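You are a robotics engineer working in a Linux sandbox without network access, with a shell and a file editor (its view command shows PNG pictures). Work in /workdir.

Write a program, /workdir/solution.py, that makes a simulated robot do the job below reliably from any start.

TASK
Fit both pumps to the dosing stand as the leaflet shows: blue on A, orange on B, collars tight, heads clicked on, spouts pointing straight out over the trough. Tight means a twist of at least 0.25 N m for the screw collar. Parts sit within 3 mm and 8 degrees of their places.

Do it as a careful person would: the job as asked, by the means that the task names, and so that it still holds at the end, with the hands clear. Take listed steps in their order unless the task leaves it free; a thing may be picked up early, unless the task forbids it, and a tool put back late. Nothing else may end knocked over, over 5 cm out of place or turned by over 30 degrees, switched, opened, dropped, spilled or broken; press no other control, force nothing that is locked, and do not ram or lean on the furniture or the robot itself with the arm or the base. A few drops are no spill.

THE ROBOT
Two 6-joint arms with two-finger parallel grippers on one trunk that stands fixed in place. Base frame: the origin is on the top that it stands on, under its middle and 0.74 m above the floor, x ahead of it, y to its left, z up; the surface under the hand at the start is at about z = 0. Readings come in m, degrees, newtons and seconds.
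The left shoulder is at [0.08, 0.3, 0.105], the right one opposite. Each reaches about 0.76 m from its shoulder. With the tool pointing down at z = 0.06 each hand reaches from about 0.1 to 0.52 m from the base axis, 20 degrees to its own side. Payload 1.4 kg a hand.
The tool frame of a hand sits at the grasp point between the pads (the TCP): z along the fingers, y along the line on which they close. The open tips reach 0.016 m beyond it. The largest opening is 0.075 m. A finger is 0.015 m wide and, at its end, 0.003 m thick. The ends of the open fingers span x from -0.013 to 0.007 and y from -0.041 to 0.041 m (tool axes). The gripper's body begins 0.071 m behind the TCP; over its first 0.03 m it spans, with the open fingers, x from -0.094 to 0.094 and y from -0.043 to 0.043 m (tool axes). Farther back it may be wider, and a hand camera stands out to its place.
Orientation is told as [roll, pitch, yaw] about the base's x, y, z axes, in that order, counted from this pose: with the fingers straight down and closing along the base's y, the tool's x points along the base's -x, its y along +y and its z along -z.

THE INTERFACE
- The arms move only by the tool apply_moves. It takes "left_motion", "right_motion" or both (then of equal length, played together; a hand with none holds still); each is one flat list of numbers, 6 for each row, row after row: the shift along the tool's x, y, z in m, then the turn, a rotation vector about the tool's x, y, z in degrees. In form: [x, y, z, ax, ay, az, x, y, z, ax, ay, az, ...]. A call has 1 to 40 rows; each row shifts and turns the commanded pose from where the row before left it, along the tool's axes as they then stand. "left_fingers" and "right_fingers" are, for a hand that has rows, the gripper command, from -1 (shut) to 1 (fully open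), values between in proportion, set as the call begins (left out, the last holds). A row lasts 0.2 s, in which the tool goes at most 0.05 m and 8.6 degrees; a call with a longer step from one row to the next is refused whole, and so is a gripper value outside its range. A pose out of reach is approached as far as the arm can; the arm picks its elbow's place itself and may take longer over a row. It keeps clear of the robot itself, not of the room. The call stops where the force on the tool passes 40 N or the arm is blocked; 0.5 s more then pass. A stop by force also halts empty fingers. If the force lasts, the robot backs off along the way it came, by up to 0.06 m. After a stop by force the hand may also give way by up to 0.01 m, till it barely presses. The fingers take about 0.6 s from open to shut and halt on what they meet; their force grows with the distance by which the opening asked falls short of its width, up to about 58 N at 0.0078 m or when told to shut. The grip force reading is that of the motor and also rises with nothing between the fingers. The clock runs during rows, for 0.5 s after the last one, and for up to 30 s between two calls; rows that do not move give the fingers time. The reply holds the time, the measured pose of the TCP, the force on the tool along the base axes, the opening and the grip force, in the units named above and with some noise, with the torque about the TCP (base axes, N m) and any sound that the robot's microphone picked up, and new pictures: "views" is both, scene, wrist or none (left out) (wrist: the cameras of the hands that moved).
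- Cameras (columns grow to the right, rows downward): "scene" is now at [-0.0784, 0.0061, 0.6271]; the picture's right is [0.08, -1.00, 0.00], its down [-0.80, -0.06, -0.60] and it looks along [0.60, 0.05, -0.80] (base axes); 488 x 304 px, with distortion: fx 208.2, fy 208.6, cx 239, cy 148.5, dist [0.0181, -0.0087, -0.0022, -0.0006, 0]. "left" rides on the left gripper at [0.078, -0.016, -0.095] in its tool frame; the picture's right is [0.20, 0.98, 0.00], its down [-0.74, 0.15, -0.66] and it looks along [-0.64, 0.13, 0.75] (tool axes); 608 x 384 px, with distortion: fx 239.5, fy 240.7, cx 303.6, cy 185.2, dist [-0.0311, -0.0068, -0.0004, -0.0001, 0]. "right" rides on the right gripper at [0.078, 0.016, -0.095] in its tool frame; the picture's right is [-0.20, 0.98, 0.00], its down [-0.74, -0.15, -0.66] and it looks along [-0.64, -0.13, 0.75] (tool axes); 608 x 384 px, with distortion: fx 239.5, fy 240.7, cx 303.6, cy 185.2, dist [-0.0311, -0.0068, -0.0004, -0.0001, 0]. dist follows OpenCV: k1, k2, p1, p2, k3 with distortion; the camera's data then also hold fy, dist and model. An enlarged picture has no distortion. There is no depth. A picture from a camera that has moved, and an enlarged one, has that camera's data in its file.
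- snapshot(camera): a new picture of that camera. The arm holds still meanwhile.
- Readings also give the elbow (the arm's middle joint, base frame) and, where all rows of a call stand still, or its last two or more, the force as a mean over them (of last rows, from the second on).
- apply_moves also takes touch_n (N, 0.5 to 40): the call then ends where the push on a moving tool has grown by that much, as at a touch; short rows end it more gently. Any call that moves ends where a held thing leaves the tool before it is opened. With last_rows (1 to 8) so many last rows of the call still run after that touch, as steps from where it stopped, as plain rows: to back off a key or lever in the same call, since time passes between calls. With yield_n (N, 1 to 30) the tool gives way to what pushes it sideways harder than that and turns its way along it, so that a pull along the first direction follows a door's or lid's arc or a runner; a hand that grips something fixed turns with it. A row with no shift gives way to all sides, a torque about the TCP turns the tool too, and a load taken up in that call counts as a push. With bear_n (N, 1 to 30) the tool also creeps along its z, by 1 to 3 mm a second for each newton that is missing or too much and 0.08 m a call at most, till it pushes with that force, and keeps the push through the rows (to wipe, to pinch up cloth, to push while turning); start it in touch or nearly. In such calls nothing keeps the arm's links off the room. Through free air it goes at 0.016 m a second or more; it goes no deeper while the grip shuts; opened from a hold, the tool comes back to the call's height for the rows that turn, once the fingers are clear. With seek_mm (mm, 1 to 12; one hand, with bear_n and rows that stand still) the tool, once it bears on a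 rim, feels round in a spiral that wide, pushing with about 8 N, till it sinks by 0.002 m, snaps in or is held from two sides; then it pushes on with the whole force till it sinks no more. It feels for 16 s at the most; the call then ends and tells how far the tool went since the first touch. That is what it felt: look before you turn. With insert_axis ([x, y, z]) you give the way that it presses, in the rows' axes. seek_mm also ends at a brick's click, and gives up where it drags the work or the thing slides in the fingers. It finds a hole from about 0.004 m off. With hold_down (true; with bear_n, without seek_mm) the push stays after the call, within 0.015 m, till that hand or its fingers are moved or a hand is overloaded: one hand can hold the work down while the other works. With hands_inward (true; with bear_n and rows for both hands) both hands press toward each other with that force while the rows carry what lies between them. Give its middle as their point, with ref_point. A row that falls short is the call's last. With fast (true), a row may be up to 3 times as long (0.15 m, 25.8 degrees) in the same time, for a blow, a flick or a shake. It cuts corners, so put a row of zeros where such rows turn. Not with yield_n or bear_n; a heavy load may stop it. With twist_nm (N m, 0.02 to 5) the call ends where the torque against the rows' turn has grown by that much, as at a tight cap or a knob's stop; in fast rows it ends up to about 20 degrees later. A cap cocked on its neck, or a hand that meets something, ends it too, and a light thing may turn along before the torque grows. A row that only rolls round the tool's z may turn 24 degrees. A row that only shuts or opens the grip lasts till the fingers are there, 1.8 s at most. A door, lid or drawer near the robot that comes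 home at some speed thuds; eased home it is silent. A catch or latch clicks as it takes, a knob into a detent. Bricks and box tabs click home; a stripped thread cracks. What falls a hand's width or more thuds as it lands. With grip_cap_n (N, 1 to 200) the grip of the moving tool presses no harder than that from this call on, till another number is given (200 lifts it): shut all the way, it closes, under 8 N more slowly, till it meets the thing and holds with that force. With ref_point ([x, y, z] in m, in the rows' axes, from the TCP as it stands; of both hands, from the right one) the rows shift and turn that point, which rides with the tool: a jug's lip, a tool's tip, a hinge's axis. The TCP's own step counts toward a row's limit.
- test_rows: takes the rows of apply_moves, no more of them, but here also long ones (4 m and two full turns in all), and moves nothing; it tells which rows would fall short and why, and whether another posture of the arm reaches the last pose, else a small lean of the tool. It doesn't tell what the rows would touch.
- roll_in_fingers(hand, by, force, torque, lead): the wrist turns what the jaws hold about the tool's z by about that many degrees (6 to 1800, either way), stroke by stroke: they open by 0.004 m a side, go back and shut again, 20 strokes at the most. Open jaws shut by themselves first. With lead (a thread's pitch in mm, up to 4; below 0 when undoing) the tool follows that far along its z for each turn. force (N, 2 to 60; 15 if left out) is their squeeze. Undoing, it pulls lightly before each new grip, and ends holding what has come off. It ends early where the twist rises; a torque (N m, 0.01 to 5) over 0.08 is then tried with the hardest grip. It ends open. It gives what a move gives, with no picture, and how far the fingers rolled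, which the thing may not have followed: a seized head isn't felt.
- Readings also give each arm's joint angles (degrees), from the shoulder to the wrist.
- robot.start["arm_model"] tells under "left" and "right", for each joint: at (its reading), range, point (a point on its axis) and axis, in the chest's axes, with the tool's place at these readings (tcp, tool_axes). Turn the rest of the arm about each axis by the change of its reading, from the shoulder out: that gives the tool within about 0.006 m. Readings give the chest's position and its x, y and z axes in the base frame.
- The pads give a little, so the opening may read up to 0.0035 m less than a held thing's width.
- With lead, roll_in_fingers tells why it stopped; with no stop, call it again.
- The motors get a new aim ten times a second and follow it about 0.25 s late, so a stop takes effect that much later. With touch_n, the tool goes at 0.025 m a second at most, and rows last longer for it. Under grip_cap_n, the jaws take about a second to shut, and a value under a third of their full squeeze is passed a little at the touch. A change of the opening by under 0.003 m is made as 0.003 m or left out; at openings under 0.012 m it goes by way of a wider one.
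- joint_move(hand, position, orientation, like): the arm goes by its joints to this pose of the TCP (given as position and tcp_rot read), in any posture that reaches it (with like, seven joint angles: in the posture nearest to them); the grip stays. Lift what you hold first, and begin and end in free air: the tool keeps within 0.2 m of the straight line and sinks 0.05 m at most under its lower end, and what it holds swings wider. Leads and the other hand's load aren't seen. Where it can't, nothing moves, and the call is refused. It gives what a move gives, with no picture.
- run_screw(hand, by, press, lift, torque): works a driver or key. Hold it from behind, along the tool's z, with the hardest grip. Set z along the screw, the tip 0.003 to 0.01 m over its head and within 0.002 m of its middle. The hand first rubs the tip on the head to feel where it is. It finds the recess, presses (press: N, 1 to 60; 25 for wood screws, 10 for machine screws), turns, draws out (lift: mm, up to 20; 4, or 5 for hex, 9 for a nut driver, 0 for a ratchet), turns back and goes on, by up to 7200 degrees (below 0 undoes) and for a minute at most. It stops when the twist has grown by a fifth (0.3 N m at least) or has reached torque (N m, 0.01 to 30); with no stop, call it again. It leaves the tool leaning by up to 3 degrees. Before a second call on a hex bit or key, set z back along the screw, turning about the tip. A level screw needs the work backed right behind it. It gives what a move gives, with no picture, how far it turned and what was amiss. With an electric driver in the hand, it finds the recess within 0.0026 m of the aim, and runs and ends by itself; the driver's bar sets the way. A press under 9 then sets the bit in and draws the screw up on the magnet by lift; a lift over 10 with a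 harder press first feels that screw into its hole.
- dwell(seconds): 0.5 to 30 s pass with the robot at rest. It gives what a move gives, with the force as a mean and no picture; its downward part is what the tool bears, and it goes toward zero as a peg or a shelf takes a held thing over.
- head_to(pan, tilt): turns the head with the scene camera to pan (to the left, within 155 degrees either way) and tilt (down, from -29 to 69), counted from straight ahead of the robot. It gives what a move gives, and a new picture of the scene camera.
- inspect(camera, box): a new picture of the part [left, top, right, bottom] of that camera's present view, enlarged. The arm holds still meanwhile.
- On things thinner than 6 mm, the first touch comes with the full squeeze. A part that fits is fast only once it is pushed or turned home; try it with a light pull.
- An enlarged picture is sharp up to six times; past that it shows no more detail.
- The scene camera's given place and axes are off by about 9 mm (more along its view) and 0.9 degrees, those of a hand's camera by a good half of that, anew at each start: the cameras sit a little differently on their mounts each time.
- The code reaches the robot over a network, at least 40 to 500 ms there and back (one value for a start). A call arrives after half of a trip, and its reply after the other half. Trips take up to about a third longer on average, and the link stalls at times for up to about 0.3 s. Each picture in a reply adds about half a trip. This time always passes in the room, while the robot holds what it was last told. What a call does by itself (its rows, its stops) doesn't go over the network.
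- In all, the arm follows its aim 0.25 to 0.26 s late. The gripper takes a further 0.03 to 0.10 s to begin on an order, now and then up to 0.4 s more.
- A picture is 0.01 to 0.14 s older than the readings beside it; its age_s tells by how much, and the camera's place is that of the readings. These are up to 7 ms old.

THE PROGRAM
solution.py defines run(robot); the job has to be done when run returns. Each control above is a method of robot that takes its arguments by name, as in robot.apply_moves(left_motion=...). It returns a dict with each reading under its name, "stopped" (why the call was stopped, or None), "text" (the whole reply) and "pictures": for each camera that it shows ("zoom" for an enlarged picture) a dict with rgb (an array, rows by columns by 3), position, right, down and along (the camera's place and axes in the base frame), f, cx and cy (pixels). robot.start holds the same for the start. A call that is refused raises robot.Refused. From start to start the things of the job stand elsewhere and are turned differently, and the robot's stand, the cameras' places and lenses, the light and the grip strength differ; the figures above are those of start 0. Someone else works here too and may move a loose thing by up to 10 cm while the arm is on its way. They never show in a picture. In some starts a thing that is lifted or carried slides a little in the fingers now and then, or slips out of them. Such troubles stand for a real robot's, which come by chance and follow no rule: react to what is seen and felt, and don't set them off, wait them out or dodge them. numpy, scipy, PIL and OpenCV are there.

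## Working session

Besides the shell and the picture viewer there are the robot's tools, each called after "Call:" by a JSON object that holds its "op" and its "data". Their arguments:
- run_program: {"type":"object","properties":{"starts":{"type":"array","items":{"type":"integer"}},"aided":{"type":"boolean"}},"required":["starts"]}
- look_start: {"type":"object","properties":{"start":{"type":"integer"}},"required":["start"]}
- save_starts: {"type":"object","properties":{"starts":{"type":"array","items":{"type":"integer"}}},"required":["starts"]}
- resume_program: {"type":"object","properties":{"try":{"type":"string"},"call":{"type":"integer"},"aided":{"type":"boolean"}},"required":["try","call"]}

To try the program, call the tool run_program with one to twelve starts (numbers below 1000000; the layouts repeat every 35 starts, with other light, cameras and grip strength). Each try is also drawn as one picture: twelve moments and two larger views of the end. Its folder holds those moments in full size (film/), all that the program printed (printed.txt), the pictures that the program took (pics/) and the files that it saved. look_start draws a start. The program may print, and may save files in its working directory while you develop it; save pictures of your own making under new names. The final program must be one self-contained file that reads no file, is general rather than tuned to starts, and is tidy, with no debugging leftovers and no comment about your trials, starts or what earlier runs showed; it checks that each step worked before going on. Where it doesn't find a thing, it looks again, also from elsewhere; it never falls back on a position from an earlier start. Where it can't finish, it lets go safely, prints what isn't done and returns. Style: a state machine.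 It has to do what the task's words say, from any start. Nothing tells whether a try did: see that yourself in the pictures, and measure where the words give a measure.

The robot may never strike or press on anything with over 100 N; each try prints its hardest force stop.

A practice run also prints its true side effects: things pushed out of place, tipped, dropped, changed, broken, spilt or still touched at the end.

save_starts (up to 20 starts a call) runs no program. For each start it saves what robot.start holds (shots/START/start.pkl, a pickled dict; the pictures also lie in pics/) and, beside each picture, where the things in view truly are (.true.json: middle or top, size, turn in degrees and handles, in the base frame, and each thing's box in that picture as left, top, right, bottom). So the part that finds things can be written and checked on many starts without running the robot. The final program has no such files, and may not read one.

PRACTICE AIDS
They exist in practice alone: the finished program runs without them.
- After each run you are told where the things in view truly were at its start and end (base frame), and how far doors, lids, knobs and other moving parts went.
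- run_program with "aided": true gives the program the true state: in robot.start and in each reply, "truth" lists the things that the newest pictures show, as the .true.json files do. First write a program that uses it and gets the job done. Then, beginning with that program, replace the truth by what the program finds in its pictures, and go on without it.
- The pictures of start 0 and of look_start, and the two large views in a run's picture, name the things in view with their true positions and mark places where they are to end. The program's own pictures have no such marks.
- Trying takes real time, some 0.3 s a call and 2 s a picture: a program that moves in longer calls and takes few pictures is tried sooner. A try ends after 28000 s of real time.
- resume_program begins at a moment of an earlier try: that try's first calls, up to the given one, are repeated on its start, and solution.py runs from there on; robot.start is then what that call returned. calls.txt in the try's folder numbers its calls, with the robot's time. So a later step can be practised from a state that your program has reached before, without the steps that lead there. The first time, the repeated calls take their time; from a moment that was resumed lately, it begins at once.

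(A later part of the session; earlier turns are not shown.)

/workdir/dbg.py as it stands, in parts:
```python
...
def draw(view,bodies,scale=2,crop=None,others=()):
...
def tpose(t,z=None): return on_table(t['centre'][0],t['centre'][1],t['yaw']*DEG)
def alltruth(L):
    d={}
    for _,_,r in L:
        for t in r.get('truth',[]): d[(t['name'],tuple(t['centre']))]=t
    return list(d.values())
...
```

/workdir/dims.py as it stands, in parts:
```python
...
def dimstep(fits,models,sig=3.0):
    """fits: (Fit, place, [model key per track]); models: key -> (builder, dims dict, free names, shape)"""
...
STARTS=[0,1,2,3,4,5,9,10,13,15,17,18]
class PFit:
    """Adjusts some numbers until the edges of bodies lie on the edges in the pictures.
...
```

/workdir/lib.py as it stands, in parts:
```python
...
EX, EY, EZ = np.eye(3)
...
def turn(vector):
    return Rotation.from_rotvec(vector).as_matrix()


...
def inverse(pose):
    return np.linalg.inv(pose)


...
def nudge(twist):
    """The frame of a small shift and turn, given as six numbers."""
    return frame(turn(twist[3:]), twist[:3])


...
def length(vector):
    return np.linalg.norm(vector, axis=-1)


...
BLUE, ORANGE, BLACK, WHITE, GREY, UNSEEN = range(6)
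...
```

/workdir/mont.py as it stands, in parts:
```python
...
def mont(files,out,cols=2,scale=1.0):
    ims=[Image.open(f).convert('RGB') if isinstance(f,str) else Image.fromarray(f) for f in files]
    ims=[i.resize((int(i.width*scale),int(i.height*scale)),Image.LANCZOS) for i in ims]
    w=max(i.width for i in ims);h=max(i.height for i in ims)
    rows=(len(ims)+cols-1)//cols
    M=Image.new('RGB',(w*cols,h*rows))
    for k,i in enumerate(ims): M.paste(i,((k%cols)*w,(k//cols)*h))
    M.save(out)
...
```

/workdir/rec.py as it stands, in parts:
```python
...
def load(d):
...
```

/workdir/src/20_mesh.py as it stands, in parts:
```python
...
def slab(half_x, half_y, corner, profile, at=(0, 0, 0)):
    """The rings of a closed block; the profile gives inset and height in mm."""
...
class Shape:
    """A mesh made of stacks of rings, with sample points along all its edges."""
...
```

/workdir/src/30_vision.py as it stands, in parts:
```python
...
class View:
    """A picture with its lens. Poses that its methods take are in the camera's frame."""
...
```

```bash
cd /workdir && cat kin.py rec.py dbg.py dims.py build.py
```

```text
import numpy as np
from scipy.spatial.transform import Rotation as Rot
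R0=np.diag([-1.,1,-1])
def rv(v): return Rot.from_rotvec(v).as_matrix()
def T(R=None,p=None):
    M=np.eye(4)
    if R is not None: M[:3,:3]=R
    if p is not None: M[:3,3]=p
    return M
def pose(p,rpy): return T(Rot.from_euler('xyz',rpy,degrees=True).as_matrix()@R0,p)
def rpy(M): return Rot.from_matrix(M[:3,:3]@R0).as_euler('xyz',degrees=True)
def read(r,h): return pose(r[h+'_position'],r[h+'_tcp_rot'])
def fk(model,q,chest=(0,0,0.105)):
    M=T(None,chest)
    for a,p,ax,qq in zip(model['at'],model['point'],model['axis'],q):
        R=rv(np.array(ax)*np.radians(qq-a)); M=M@T(R,np.array(p)-R@p)
    return M@T(np.array(model['tool_axes']).T,model['tcp'])
def rows(A,B,step=0.03,ang=7):
    D=np.linalg.inv(A)@B; w=Rot.from_matrix(D[:3,:3]).as_rotvec()
    n=int(max(1,np.ceil(np.linalg.norm(D[:3,3])/step),np.ceil(np.degrees(np.linalg.norm(w))/ang)))
    out=[]
    for i in range(n):
        out+=list(rv(w*i/n).T@D[:3,3]/n)+list(np.degrees(w)/n)
    return [float(x) for x in out]
SIDE={'left':1.,'right':-1.}
def rx(a): c,s=np.cos(a),np.sin(a); return np.array([[1,0,0],[0,c,-s],[0,s,c]])
def ry(a): c,s=np.cos(a),np.sin(a); return np.array([[c,0,s],[0,1,0],[-s,0,c]])
def rz(a): c,s=np.cos(a),np.sin(a); return np.array([[c,-s,0],[s,c,0],[0,0,1]])
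def canon(h,j):
    s=SIDE[h]; return np.radians([-s*j[0],j[1],j[3],j[4],s*(j[5]-90),s*j[6]])
P=np.array([0.02,0.105,0.264,-0.06,0.245,0.074,0.1663,0.044])
def fkc(h,q,P=P):
    M=T(rz(q[0]),[0.06,0.3*SIDE[h],0])@T(ry(q[1]),[P[0],0,P[1]])@T(ry(q[2]),[0,0,P[2]])@T(ry(q[3]-np.pi),[P[3],0,P[4]])
    M=M@T(rx(q[4]),[0,0,-P[5]])@T(rz(q[5]))@T(R0,[-P[7],0,-P[6]])
    return M
def ik(h,M):
    R=M[:3,:3]; W=M[:3,3]-R@[P[7],0,P[6]]-[0.06,0.3*SIDE[h],0]
    a1=np.arctan2(W[1],W[0]); Q=rz(-a1)@R@R0
    a5=-np.arcsin(Q[1,2]); pit=np.arctan2(Q[0,2],Q[2,2]); a6=np.arctan2(Q[1,0],Q[1,1])
    r=np.hypot(W[0],W[1])-P[0]+P[5]*np.sin(pit); z=W[2]-P[1]+P[5]*np.cos(pit)
    l2=np.hypot(P[3],P[4]); c=(r*r+z*z-P[2]**2-l2*l2)/(2*P[2]*l2)
    if abs(c)>1: return None
    b=np.arccos(c); q2=np.arctan2(r,z)-np.arctan2(l2*np.sin(b),P[2]+l2*c); q3=b-np.arctan2(P[3],P[4])
    return np.array([a1,q2,q3,pit+np.pi-q2-q3,a5,a6])
LO=np.radians([-148,-88,2,-88,-88,-118]);HI=np.radians([148,118,175,88,88,118])
def margin(h,M):
    q=ik(h,M)
    return -99 if q is None else np.degrees(min((q-LO).min(),(HI-q).min()))
def campose(p): return T(np.array([p['right'],p['down'],p['along']]).T,p['position'])
import pickle,time
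class Rec:
    """Development wrapper: logs every call and reply to log.pkl."""
    def __init__(s,robot):
        s._r=robot; s.start=robot.start; s.Refused=robot.Refused; s._f=open('log.pkl','wb'); s.n=0
        pickle.dump(('start',{},robot.start),s._f)
    def __getattr__(s,n):
        fn=getattr(s._r,n)
        def g(**k):
            t=time.time(); r=fn(**k); r['wall']=time.time()-t; s.n+=1
            pickle.dump((n,k,r),s._f); s._f.flush(); return r
        return g
def load(d):
    import glob
    d=sorted(glob.glob(f'/workdir/runs/{d}*'),key=len)[0]
    out=[]
    with open(d+'/log.pkl','rb') as f:
        while True:
            try: out.append(pickle.load(f))
            except Exception: break
    return out
import os; os.environ["OMP_NUM_THREADS"]="1"; os.environ["OPENBLAS_NUM_THREADS"]="1"
from lib import *
from mont import mont
from rec import load
np.set_printoptions(precision=2,suppress=True,linewidth=170)
def draw(view,bodies,scale=2,crop=None,others=()):
    im=cv2.resize(np.clip(view.rgb,0,255).astype(np.uint8),None,fx=scale,fy=scale,interpolation=cv2.INTER_CUBIC)
    allp=[]
    for k,(sh,P) in enumerate(bodies):
        e=Edges(view,sh,P,[b for j,b in enumerate(bodies) if j!=k]+list(others)); allp.append(e.pixels)
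        for u,o in zip(e.pixels,e.outline):
            x,y=np.rint((u+0.5)*scale-0.5).astype(int); cv2.circle(im,(int(x),int(y)),0 if scale<2 else 1,(0,255,0) if o else (255,0,255),-1)
    if crop:
        p=np.concatenate(allp[:1] if crop[2:] else allp)
        c=(p.min(0)+p.max(0))/2*scale if len(p) else np.array(im.shape[1::-1])/2
        x0=int(np.clip(c[0]-crop[0]/2,0,max(0,im.shape[1]-crop[0])));y0=int(np.clip(c[1]-crop[1]/2,0,max(0,im.shape[0]-crop[1])))
        im=im[y0:y0+crop[1],x0:x0+crop[0]]
    return im
def tpose(t,z=None): return on_table(t['centre'][0],t['centre'][1],t['yaw']*DEG)
def alltruth(L):
    d={}
    for _,_,r in L:
        for t in r.get('truth',[]): d[(t['name'],tuple(t['centre']))]=t
    return list(d.values())
def scat(x,y,c=None,title='',w=250,h=150,yr=None):
    im=np.full((h,w,3),255,np.uint8); x=np.array(x,float);y=np.array(y,float)
    y0,y1=(y.min(),y.max()) if yr is None else yr
    for i in range(len(x)):
        cv2.circle(im,(int(8+(w-16)*(x[i]-x.min())/(np.ptp(x)+1e-9)),int(h-6-(h-24)*(y[i]-y0)/(y1-y0+1e-9))),2,(255,0,0) if c is not None and c[i]>0 else (0,0,255),-1)
    cv2.putText(im,'%s x%.0f..%.0f y%.1f..%.1f'%(title,x.min(),x.max(),y0,y1),(2,10),0,0.36,(0,0,0)); cv2.rectangle(im,(0,0),(w-1,h-1),(0,0,0)); return im
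from dbg import *
def dimstep(fits,models,sig=3.0):
    """fits: (Fit, place, [model key per track]); models: key -> (builder, dims dict, free names, shape)"""
    names=[]
    for k,m in models.items():
        for n in m[2]:
            if not any(m[1] is d and n==nn for d,nn in names): names.append((m[1],n))
    dP={}
    for k,(b,d,free,sh) in models.items():
        for i,(dd,n) in enumerate(names):
            if dd is d: dP[k,i]=(b({**d,n:d[n]+0.01},sh.counts).points-sh.points)/0.01
    H=np.eye(len(names))/sig**2; g=np.zeros(len(names)); ss=[]
    for f,place,keys in fits:
        sc=np.linalg.solve(f.root,f.values); mv=f.moved(place,sc); here=np.concatenate(mv)
        gaps,odds=(np.concatenate(c) for c in zip(*[e.pull(m,1.3) for e,m in zip(f.edges,mv)]))
        A=np.array([np.concatenate(f.moved(place,sc+1e-3*e))-here for e in np.eye(len(sc))])*1e3
        B=[]
        for i in range(len(names)):
            row=[]
            for e,k,P,m in zip(f.edges,keys,f.poses,mv):
                if (k,i) in dP: row.append((((e.view.pixels(carry(P,e.points+dP[k,i][e.index]*0.01))-e.pixels)*e.normals).sum(1)-m)/0.01)
                else: row.append(np.zeros(len(m)))
            B.append(np.concatenate(row))
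        B=np.array(B); w=odds*0.3
        AA=np.linalg.inv((A*w)@A.T+np.eye(len(sc))); BA=(B*w)@A.T
        H+=(B*w)@B.T-BA@AA@BA.T; g+=(B*w)@gaps-BA@AA@((A*w)@gaps-sc); ss.append(np.sqrt((odds*gaps**2).sum()/odds.sum()))
    dx=np.linalg.solve(H,g); sd=np.sqrt(np.diag(np.linalg.inv(H)))
    for (d,n),x in zip(names,dx): d[n]+=1.3*x
    return ' '.join('%s=%.2f%s'%(n,d[n],'?' if s>0.3 else '') for (d,n),s in zip(names,sd))+' rms %.2f'%np.mean(ss)
STARTS=[0,1,2,3,4,5,9,10,13,15,17,18]

class PFit:
    """Adjusts some numbers until the edges of bodies lie on the edges in the pictures.

    tracks: (view, shape, bodies in the camera's frame that may hide it), one for each body seen.
    place: takes the numbers, gives each track's pose in its camera's frame.
    prior: the spread of each number around zero, or their covariance.
    """

    def __init__(self, tracks, place, prior, reaches=(10, 4), start=None):
        prior = np.asarray(prior, float)
        self.root = np.diag(prior) if prior.ndim == 1 else np.linalg.cholesky(prior)
        scaled = np.zeros(len(prior)) if start is None else np.linalg.solve(self.root, start)
        identity = np.eye(len(prior))
        for reach in reaches:
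            poses = place(self.root @ scaled)
            self.edges = []
            for k, (view, shape, others) in enumerate(tracks):
                mates = [(track[1], pose) for j, (track, pose) in enumerate(zip(tracks, poses))
                         if j != k and track[0] is view]
                self.edges.append(Edges(view, shape, poses[k], list(others) + mates))
                self.edges[-1].probe(reach)
            # Samples of one body err together, so many of them count as a few.
            worth = np.concatenate([np.full(len(e.points), 1 / (0.5 + len(e.points) / 150)) for e in self.edges])
            for count, spread in enumerate(np.geomspace(reach / 2, max(reach / 6, 1.0), 9)):
                moved = self.moved(place, scaled)
                pulls = [e.pull(m, spread) for e, m in zip(self.edges, moved)]
                gaps, odds = (np.concatenate(column) for column in zip(*pulls))
                if count % 3 == 0:
                    here = np.concatenate(moved)
                    slopes = np.array([np.concatenate(self.moved(place, scaled + 1e-3 * e)) - here
                                       for e in identity]) * 1e3
                weighted = slopes * (odds * worth / max(spread / 2, 1.0))
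                information = weighted @ slopes.T + identity
                scaled = scaled + np.linalg.solve(information, weighted @ gaps - scaled)
        self.values = self.root @ scaled
        self.strain = length(scaled)
        self.covariance = self.root @ inverse(information) @ self.root.T
        self.poses = place(self.values)
        self.hits = [pull[1] > 0.25 for pull in pulls]
        self.support = [hit.mean() if len(hit) else 0.0 for hit in self.hits]

    def moved(self, place, scaled):
        return [e.moved(pose) for e, pose in zip(self.edges, place(self.root @ scaled))]
import glob,sys
src='\n\n'.join(open(f).read().strip('\n')+'\n' for f in sorted(glob.glob('/workdir/src/*.py')))
open('/workdir/lib.py','w').write(src)
if len(sys.argv)>1:
    extra='' if sys.argv[1]=='final' else '\n\n'+open(sys.argv[1]).read()
    open('/workdir/solution.py','w').write(src+extra)
```

```bash
cd /workdir && cat m7.py m5.py solution.py t.py; ls runs; ls runs/* | head -40
```

```text
# parametric part models for dimension fitting
from dbg import *
D={'barrel':dict(z0=-95,rt=4,z1=-53,rc=5.5,z2=-40,rb=11.3,rf=16.5,zf=3,rs=7.5,zs=54,rp=5.3,zp=62),
 'collar':dict(ro=23.5,ri=9,h=20,t=3,rn=19),'ringb':dict(ro=13,ri=8.5,h=12),'ringo':dict(ro=13,ri=8.5,h=27),
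 'head':dict(ri=5.6,rb=15,zd=22,rd=18,h=27,z1=17,x2=61,z2=13.5,x3=66.5,z3=10,x4=68,z4=2,r1=5,r3=4.7)}
def barrel(p): return lambda d,c=None:Shape([(lathe([(0,d['z0']),(d['rt'],d['z0']),(d['rt'],d['z1']),(d['rc'],d['z1']),(d['rb'],d['z2']),(d['rb'],0),(d['rf'],0),(d['rf'],d['zf']),(d['rs'],d['zf']),(d['rs'],d['zs']),(d['rp'],d['zs']),(d['rp'],d['zp']),(0,d['zp'])]),[WHITE]*5+[p]*5+[WHITE]*2)],1.5,c)
def collar(d,c=None): return Shape([(lathe([(d['ri'],d['h']-d['t']),(d['rn'],d['h']-d['t']),(d['rn'],0),(d['ro'],0),(d['ro'],d['h']),(d['ri'],d['h']),(d['ri'],d['h']-d['t']),(d['ri']+0.05,d['h']-d['t'])]),BLACK)],1.2,c)
def ring(p): return lambda d,c=None:Shape([(lathe([(d['ri'],d['h']/2),(d['ri'],0),(d['ro'],0),(d['ro'],d['h']),(d['ri'],d['h']),(d['ri'],d['h']/2)]),p)],1.0,c)
def head(p): return lambda d,c=None:Shape([(lathe([(0,8),(d['ri'],8),(d['ri'],0),(d['rb'],0),(d['rb'],d['zd']),(d['rd'],d['zd']),(d['rd'],d['h']),(0,d['h'])]),p),(pipe([(13,d['z1'],d['r1']),(d['x2'],d['z2'],d['r1']),(d['x3'],d['z3'],d['r3']),(d['x4'],d['z4'],d['r3'])]),p)],1.2,c)
B={'blue pump barrel':(barrel(BLUE),D['barrel']),'orange pump barrel':(barrel(ORANGE),D['barrel']),'screw collar':(collar,D['collar']),'blue stroke ring':(ring(BLUE),D['ringb']),'orange stroke ring':(ring(ORANGE),D['ringo']),'blue pump head':(head(BLUE),D['head']),'orange pump head':(head(ORANGE),D['head'])}
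from dbg import *
from m0 import *
import pickle,kin
out=pickle.load(open('v/handcal.pkl','rb')); ims=[]
SH=[board(BD),board(BD2),stand(SD)]
def frames(h,q):
    P=kin.P;T=kin.T
    Ms=[T(kin.rz(q[0]),[0.06,0.3*kin.SIDE[h],0])]
    for M in (T(kin.ry(q[1]),[P[0],0,P[1]]),T(kin.ry(q[2]),[0,0,P[2]]),T(kin.ry(q[3]-np.pi),[P[3],0,P[4]]),T(kin.rx(q[4]),[0,0,-P[5]]),T(kin.rz(q[5])),T(kin.R0,[-P[7],0,-P[6]])): Ms.append(Ms[-1]@M)
    return Ms
def adj(M):
    R,p=M[:3,:3],M[:3,3]; A=np.zeros((6,6));A[:3,:3]=A[3:,3:]=R;A[:3,3:]=np.cross(p,R.T).T;return A
def feats(h,q,kind):
    Ms=frames(h,q); A=[adj(inverse(Ms[-1])@M) for M in [np.eye(4)]+Ms]
    J=np.array([A[k+1][:,a] for k,a in enumerate([5,4,4,4,3,5])]).T
    F=[J*0.03]; sc=np.array([.002]*3+[.01]*3)
    if 't' in kind: F+=[A[-1]*[.003,.003,.003,.03,.03,.03]]
    if 'b' in kind: F+=[A[0]*sc]
    if 'l' in kind: F+=[a*sc for a in A[1:-1]]
    if 's' in kind: F+=[J*np.sin(q)*0.02,J*np.cos(q)*.02]
    if 'g' in kind:
        tau=np.zeros(6)
        for m,k,p in ((1.5,1,[0,0,.13]),(1,2,[-.05,0,.12]),(.5,3,[.04,0,-.05]),(.4,4,[0,0,0]),(.7,5,[0,0,-.08])):
            c=carry(Ms[k],p)
            for j,a in enumerate([2,1,1,1,0,2][:k+1]): tau[j]+=Ms[j][:3,a]@np.cross(c-Ms[j][:3,3],[0,0,-9.8*m])
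        F+=[J*tau*[0,.005,.005,.02,.02,.02]]
    return np.hstack(F)
if __name__=='__main__':
  for key in out:
    h=key[1]; R=[r for r in out[key]['res'] if r['n']>350 and r['sup']>0.7]; line=f'{key} {len(R)} mv %.1f'%np.median([length(r['tcp'][:3,3]-r['r'][h+'_position'])*1000 for r in R])
    for kind in ['','t','tb','tbl','tbs','tbg','tblsg']:
        F=[feats(h,kin.ik(h,r['tcp']),kind) for r in R]; W=[inverse(r['cov']*2+np.diag([.0003]*3+[.001]*3)**2) for r in R]; E=[]
        for i in range(len(R)):
            H=np.eye(F[0].shape[1])+sum(F[k].T@W[k]@F[k] for k in range(len(R)) if k!=i); g=sum(F[k].T@W[k]@R[k]['x'] for k in range(len(R)) if k!=i)
            E.append(R[i]['x']-F[i]@np.linalg.solve(H,g))
        E=np.array(E); line+=' | %s %.1f %.2f'%(kind,np.median(length(E[:,:3]))*1000,np.median(length(E[:,3:]))/DEG)
    print(line)
  L=load('005_start1'); o=out[1,'left']
  for r in o['res'][:22]:
    print(r['tcp'][:3,3]*1000,np.degrees(r['q']).round(),'w',r['tcp'][:3,:3]@r['x'][:3]*1000,r['tcp'][:3,:3]@r['x'][3:]/DEG,r['n'],round(r['sup'],2))
  for r in o['res'][:4]:
    v=View(L[r['k']][2]['pictures']['left']); ims.append(draw(v,[(S,inverse(r['tcp']@nudge(r['x'])@o['Ct'])@P) for S,P in zip(SH,o['Ps'])],1.25,None,hand_bodies(inverse(o['Ct']),.075))[:360])
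  mont(ims,'v/a.png',2)
import sys,os,time
sys.path.insert(0,'/workdir')
from kin import *
from rec import Rec
def proj(p,X):
    c=(np.asarray(X)-p['position'])@np.array([p['right'],p['down'],p['along']]).T
    return c[:2]/c[2]*p['f']+[p['cx'],p['cy']]
def run(robot):
    robot=Rec(robot); s=robot.start
    start=int(os.getcwd().split('start')[-1])
    def jm(h,p,az,lean,roll=0):
        M=T(rz(np.radians(az))@ry(np.radians(-lean))@R0@rz(np.radians(roll)),p)
        if margin(h,M)<3: return False
        try: r=robot.joint_move(hand=h,position=list(map(float,p)),orientation=list(map(float,rpy(M))))
        except robot.Refused as e: print('refused',h,p,az,lean,e); return False
        if r['stopped']: print(r['stopped'])
        return True
    def zoom(cam,pic,X,f):
        z=f/pic['f']
        u=proj(pic,X); H,W=pic['rgb'].shape[:2]; w,hh=W/z/2,H/z/2
        u=np.clip(u,[w,hh],[W-w,H-hh])
        r=robot.inspect(camera=cam,box=[float(u[0]-w),float(u[1]-hh),float(u[0]+w),float(u[1]+hh)])
    jm('left',[0.14,0.56,0.2],72,20); jm('right',[0.14,-0.56,0.2],-72,20)
    r=robot.head_to(pan=0,tilt=57); pic=r['pictures']['scene']
    for y in (0.29,0,-0.31): zoom('scene',pic,[0.31,y,0.02],480)
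    for t in r['truth']:
        if t['size'][0]<0.1: zoom('scene',pic,t['centre'],1200)
        if 'stand' in t['name']: zoom('scene',pic,t['centre'],650)
    if start<4:
        rng=np.random.default_rng(start)
        for h in SIDE:
            sg=SIDE[h]; n=0
            jm(h,[0.3,sg*0.25,0.22],0,25)
            while n<(22 if start<2 else 12):
                p=[rng.uniform(0.2,0.36),sg*rng.uniform(-0.02,0.33),rng.uniform(0.165,0.24)]
                az=np.degrees(np.arctan2(p[1]-0.3*sg,p[0]-0.06))+sg*rng.uniform(-90,40)
                if jm(h,p,az,rng.uniform(-25,45)): n+=1; robot.snapshot(camera=h)
            jm(h,[0.3,sg*0.25,0.22],0,25)
            jm(h,[0.14,sg*0.56,0.2],sg*72,20)
            for g in (0.3,-0.3,-1):
                robot.apply_moves(**{h+'_motion':[0]*18,h+'_fingers':g,'views':'wrist'})
    print(time.ctime())
from dims import *
import pickle,time
SC=pickle.load(open('v/scenecal0.5.pkl','rb'))
K=[stand_kind(),board_kind(1),board_kind(-1),leaflet_kind()]; ims=[]
for s in STARTS:
    L=load(f'005_start{s}'); tr={t['name'].split()[0]:t for t in alltruth(L)}
    v=View(L[3][2]['pictures']['scene']); t0=time.time(); known=[]; line=''
    for k,n,a in zip(K,('dosing','first','second','pump'),[((.15,.45),(-.25,.26),(0,360)),((.2,.5),(0,.46),(-126,-50)),((.2,.5),(-.45,.01),(-126,-50)),((.35,.65),(-.35,.36),(-126,-50))]):
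        P,sup=find_fixture(v,k,*a,known); known.append((k.shape,P)); P=v.told@nudge(SC[s][:6])@inverse(v.told)@P
        E=inverse(tpose(tr[n]))@P; line+=' | %.2f %s %.0f'%(sup,(E[:3,3]*1000).round(),heading(E[:,0])/DEG)
    print(s,line,'%.1f'%(time.time()-t0)); ims.append(draw(v,known,1.5)[:330,130:630])
mont(ims[:6],'v/a.png',3)
001_start0
003_start0
004_start0
005_start0
005_start1
005_start10
005_start13
005_start15
005_start17
005_start18
005_start2
005_start3
005_start4
005_start5
005_start9
runs/001_start0:
calls.txt
film
film.png
pics
printed.txt
solution.py

runs/003_start0:
calls.txt
film
film.png
pics
printed.txt
solution.py

runs/004_start0:
calls.txt
film
film.png
log.pkl
pics
printed.txt
solution.py

runs/005_start0:
calls.txt
film
film.png
log.pkl
pics
printed.txt
solution.py

runs/005_start1:
calls.txt
film
film.png
log.pkl
pics
```

View /workdir/start0/pics/000_scene.png

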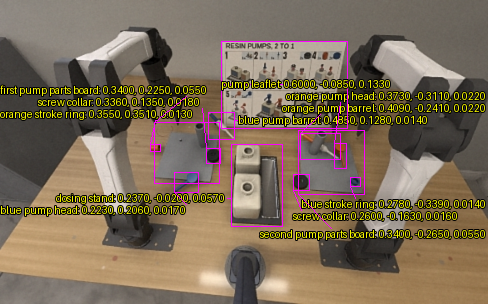

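```bash
cd /workdir && python3 tr.py 0; cat tr.py; cat mont.py; python3 -c "
from rec import load
L=load('005_start0')
for t in L[3][2]['truth']: print(t)
print({k:v for k,v in L[3][2].items() if k not in ('truth','pictures')})
"
```

```text
start 0
   blue pump barrel         [0.485, 0.128, 0.014] [0.033, 0.033, 0.157] -41.0 83
   orange pump barrel       [0.409, -0.241, 0.022] [0.033, 0.033, 0.157] 143.0 83
   first pump parts board   [0.34, 0.225, 0.055] [0.19, 0.2, 0.11] -90.0 0
   second pump parts board  [0.34, -0.265, 0.055] [0.19, 0.2, 0.11] -90.0 0
   screw collar             [0.336, 0.135, 0.018] [0.047, 0.048, 0.02] -13.0 0
   screw collar             [0.26, -0.163, 0.016] [0.047, 0.048, 0.02] 165.0 16
   blue pump head           [0.223, 0.206, 0.017] [0.036, 0.091, 0.027] -137.0 16
   orange pump head         [0.373, -0.311, 0.022] [0.036, 0.091, 0.027] -89.0 0
   pump leaflet             [0.6, -0.085, 0.133] [0.42, 0.193, 0.265] -86.0 0
   blue stroke ring         [0.278, -0.339, 0.014] [0.026, 0.026, 0.012] 139.0 0
   orange stroke ring       [0.355, 0.351, 0.013] [0.026, 0.026, 0.027] 5.0 90
   dosing stand             [0.237, -0.02, 0.057] [0.24, 0.15, 0.114] 2.0 0
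import json,glob,sys
def truth(s):
    d={}
    for c in ['scene','left','right']:
        j=json.load(open(f'shots/{s}/pics/000_{c}.true.json'))
        L=j if isinstance(j,list) else j.get('things',j)
        for t in L:
            d[(t['name'],tuple(t['centre']))]=t
    return list(d.values())
if __name__=='__main__':
  for s in sys.argv[1:]:
    print('start',s)
    for t in sorted(truth(s),key=lambda t:t['name'].split()[-1]+t['name']):
        print('   %-24s'%t['name'],t['centre'],t['size'],t['yaw'],t['tilt'])
import sys
from PIL import Image
def mont(files,out,cols=2,scale=1.0):
    ims=[Image.open(f).convert('RGB') if isinstance(f,str) else Image.fromarray(f) for f in files]
    ims=[i.resize((int(i.width*scale),int(i.height*scale)),Image.LANCZOS) for i in ims]
    w=max(i.width for i in ims);h=max(i.height for i in ims)
    rows=(len(ims)+cols-1)//cols
    M=Image.new('RGB',(w*cols,h*rows))
    for k,i in enumerate(ims): M.paste(i,((k%cols)*w,(k//cols)*h))
    M.save(out)
if __name__=='__main__':
    mont(sys.argv[4:],sys.argv[1],int(sys.argv[2]),float(sys.argv[3]))
{'name': 'dosing stand', 'centre': [0.237, -0.02, 0.057], 'size': [0.24, 0.15, 0.114], 'yaw': 2.0, 'tilt': 0, 'foot_top_z': [0.0, 0.114]}
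{'name': 'blue pump barrel', 'centre': [0.485, 0.128, 0.014], 'size': [0.033, 0.033, 0.157], 'yaw': -41.0, 'tilt': 83, 'foot_top_z': [-0.018, 0.045]}
{'name': 'blue stroke ring', 'centre': [0.278, -0.339, 0.014], 'size': [0.026, 0.026, 0.012], 'yaw': 139.0, 'tilt': 0, 'foot_top_z': [0.008, 0.02]}
{'name': 'orange pump barrel', 'centre': [0.409, -0.241, 0.022], 'size': [0.033, 0.033, 0.157], 'yaw': 143.0, 'tilt': 83, 'foot_top_z': [-0.007, 0.05]}
{'name': 'orange stroke ring', 'centre': [0.355, 0.351, 0.013], 'size': [0.026, 0.026, 0.027], 'yaw': 5.0, 'tilt': 90, 'foot_top_z': [-0.005, 0.031]}
{'name': 'screw collar', 'centre': [0.336, 0.135, 0.018], 'size': [0.047, 0.048, 0.02], 'yaw': -13.0, 'tilt': 0, 'foot_top_z': [0.008, 0.028]}
{'name': 'blue pump head', 'centre': [0.223, 0.206, 0.017], 'size': [0.036, 0.091, 0.027], 'yaw': -137.0, 'tilt': 16, 'foot_top_z': [-0.008, 0.042]}
{'name': 'screw collar', 'centre': [0.26, -0.163, 0.016], 'size': [0.047, 0.048, 0.02], 'yaw': 165.0, 'tilt': 16, 'foot_top_z': [-0.002, 0.034]}
{'name': 'orange pump head', 'centre': [0.373, -0.311, 0.022], 'size': [0.036, 0.091, 0.027], 'yaw': -89.0, 'tilt': 0, 'foot_top_z': [0.008, 0.035]}
{'name': 'second pump parts board', 'centre': [0.34, -0.265, 0.055], 'size': [0.19, 0.2, 0.11], 'yaw': -90.0, 'tilt': 0, 'foot_top_z': [0.0, 0.11]}
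{'name': 'first pump parts board', 'centre': [0.34, 0.225, 0.055], 'size': [0.19, 0.2, 0.11], 'yaw': -90.0, 'tilt': 0, 'foot_top_z': [0.0, 0.11]}
{'stopped': None, 'text': 'time_s: 4.9\nleft_position: [0.141, 0.5619, 0.1998]\nleft_tcp_rot: [0.1, -19.8, 71.8]\nleft_ft_force: [0.7, 1.8, 1.5]\nleft_moment: [0.02, -0.01, 0.02]\nleft_width: 0.0749\nleft_grasp_force: 0.0\nleft_joint angles: [-72.8, -5.9, 0.0, 92.9, 73.3, 89.8, -0.9]\nleft_elbow: [0.0578, 0.293, 0.3681]\nright_position: [0.1407, -0.5617, 0.1997]\nright_tcp_rot: [-0.3, -20.1, -72.0]\nright_ft_force: [0.8, -2.0, 1.9]\nright_moment: [-0.02, 0.03, -0.03]\nright_width: 0.0749\nright_grasp_force: 0.0\nright_joint angles: [-72.7, -6.2, 0.0, 93.2, 73.0, 90.1, -0.7]\nright_elbow: [0.0568, -0.2921, 0.3671]\nchest position: [0.0001, -0.0001, 0.1049]\nchest axes: [[1.0, 0.0, 0.0], [0.0, 1.0, 0.0], [0.0, 0.0, 1.0]]\nhead pan, tilt: [0.0, 57.0]', 'time_s': 4.9, 'left_position': [0.141, 0.5619, 0.1998], 'left_tcp_rot': [0.1, -19.8, 71.8], 'left_ft_force': [0.7, 1.8, 1.5], 'left_moment': [0.02, -0.01, 0.02], 'left_width': 0.0749, 'left_grasp_force': 0.0, 'left_joint angles': [-72.8, -5.9, 0.0, 92.9, 73.3, 89.8, -0.9], 'left_elbow': [0.0578, 0.293, 0.3681], 'right_position': [0.1407, -0.5617, 0.1997], 'right_tcp_rot': [-0.3, -20.1, -72.0], 'right_ft_force': [0.8, -2.0, 1.9], 'right_moment': [-0.02, 0.03, -0.03], 'right_width': 0.0749, 'right_grasp_force': 0.0, 'right_joint angles': [-72.7, -6.2, 0.0, 93.2, 73.0, 90.1, -0.7], 'right_elbow': [0.0568, -0.2921, 0.3671], 'chest position': [0.0001, -0.0001, 0.1049], 'chest axes': [[1.0, 0.0, 0.0], [0.0, 1.0, 0.0], [0.0, 0.0, 1.0]], 'head pan, tilt': [0.0, 57.0], 'wall': 3.316732883453369}
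```

```bash
cd /workdir && cat > t.py <<'E'
from dims import *
import pickle,time
SC=pickle.load(open('v/scenecal0.5.pkl','rb'))
D=dict(y0=-60,y1=40,z1=265,hx=210,z0=2)
def lf(d,c=None):
    a=np.array([0,d['y0'],d['z0']]);b=np.array([0,d['y1'],d['z1']]);h=length(b-a)/2
    sl=turn(EX*np.arctan2(b[2]-a[2],b[1]-a[1]))
    return Shape([(slab(d['hx'],h,0,[(0,-1),(0,0)],(0,h,0))@sl.T+a,WHITE)],4,c)
ims=[];V=[]
for s in STARTS:
    L=load(f'005_start{s}'); tr={t['name'].split()[0]:t for t in alltruth(L)}
    v=View(L[3][2]['pictures']['scene']); v.pose=v.told@nudge(SC[s][:6]); V.append((v,inverse(v.pose)@tpose(tr['pump'])))
    print(tr['pump']['size'])
for it,re in enumerate([14,10,10,6,6,4,4,3,3]):
    sh=lf(D);fits=[]
    for v,P in V:
        place=lambda x,P=P:[P@nudge(x)]
        fits.append((PFit([(v,sh,[])],place,[.001,.001,.001,.002,.002,.006],(re,)),place,['l']))
    print(dimstep(fits,{'l':(lf,D,['y0','y1','z1','hx'],sh)},20))
for v,P in V[:6]: ims.append(draw(v,[(lf(D),P)],2)[:300,280:780])
mont(ims,'v/a.png',3)
E
rm -f v/a.png; python3 build.py; python3 t.py
```

```text
[0.42, 0.193, 0.265]
[0.42, 0.193, 0.265]
[0.42, 0.193, 0.265]
[0.42, 0.193, 0.265]
[0.42, 0.193, 0.265]
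[0.42, 0.193, 0.265]
[0.42, 0.193, 0.265]
[0.42, 0.193, 0.265]
[0.42, 0.193, 0.265]
[0.42, 0.193, 0.265]
[0.42, 0.193, 0.265]
[0.42, 0.193, 0.265]
y0=-62.35? y1=56.74? z1=263.11? hx=214.39? rms 0.90
y0=-68.75? y1=62.85? z1=259.48? hx=214.77? rms 0.59
y0=-78.72? y1=58.42? z1=261.08? hx=213.29? rms 0.57
y0=-88.97? y1=56.87? z1=263.44? hx=211.87? rms 0.59
y0=-95.51? y1=54.98? z1=264.83? hx=210.98? rms 0.44
y0=-94.17? y1=55.37? z1=264.85? hx=211.13? rms 0.22
y0=-94.35? y1=55.29? z1=264.87? hx=211.10? rms 0.21
y0=-94.32? y1=55.32? z1=264.85? hx=211.11? rms 0.21
y0=-94.33? y1=55.31? z1=264.86? hx=211.11? rms 0.21
```

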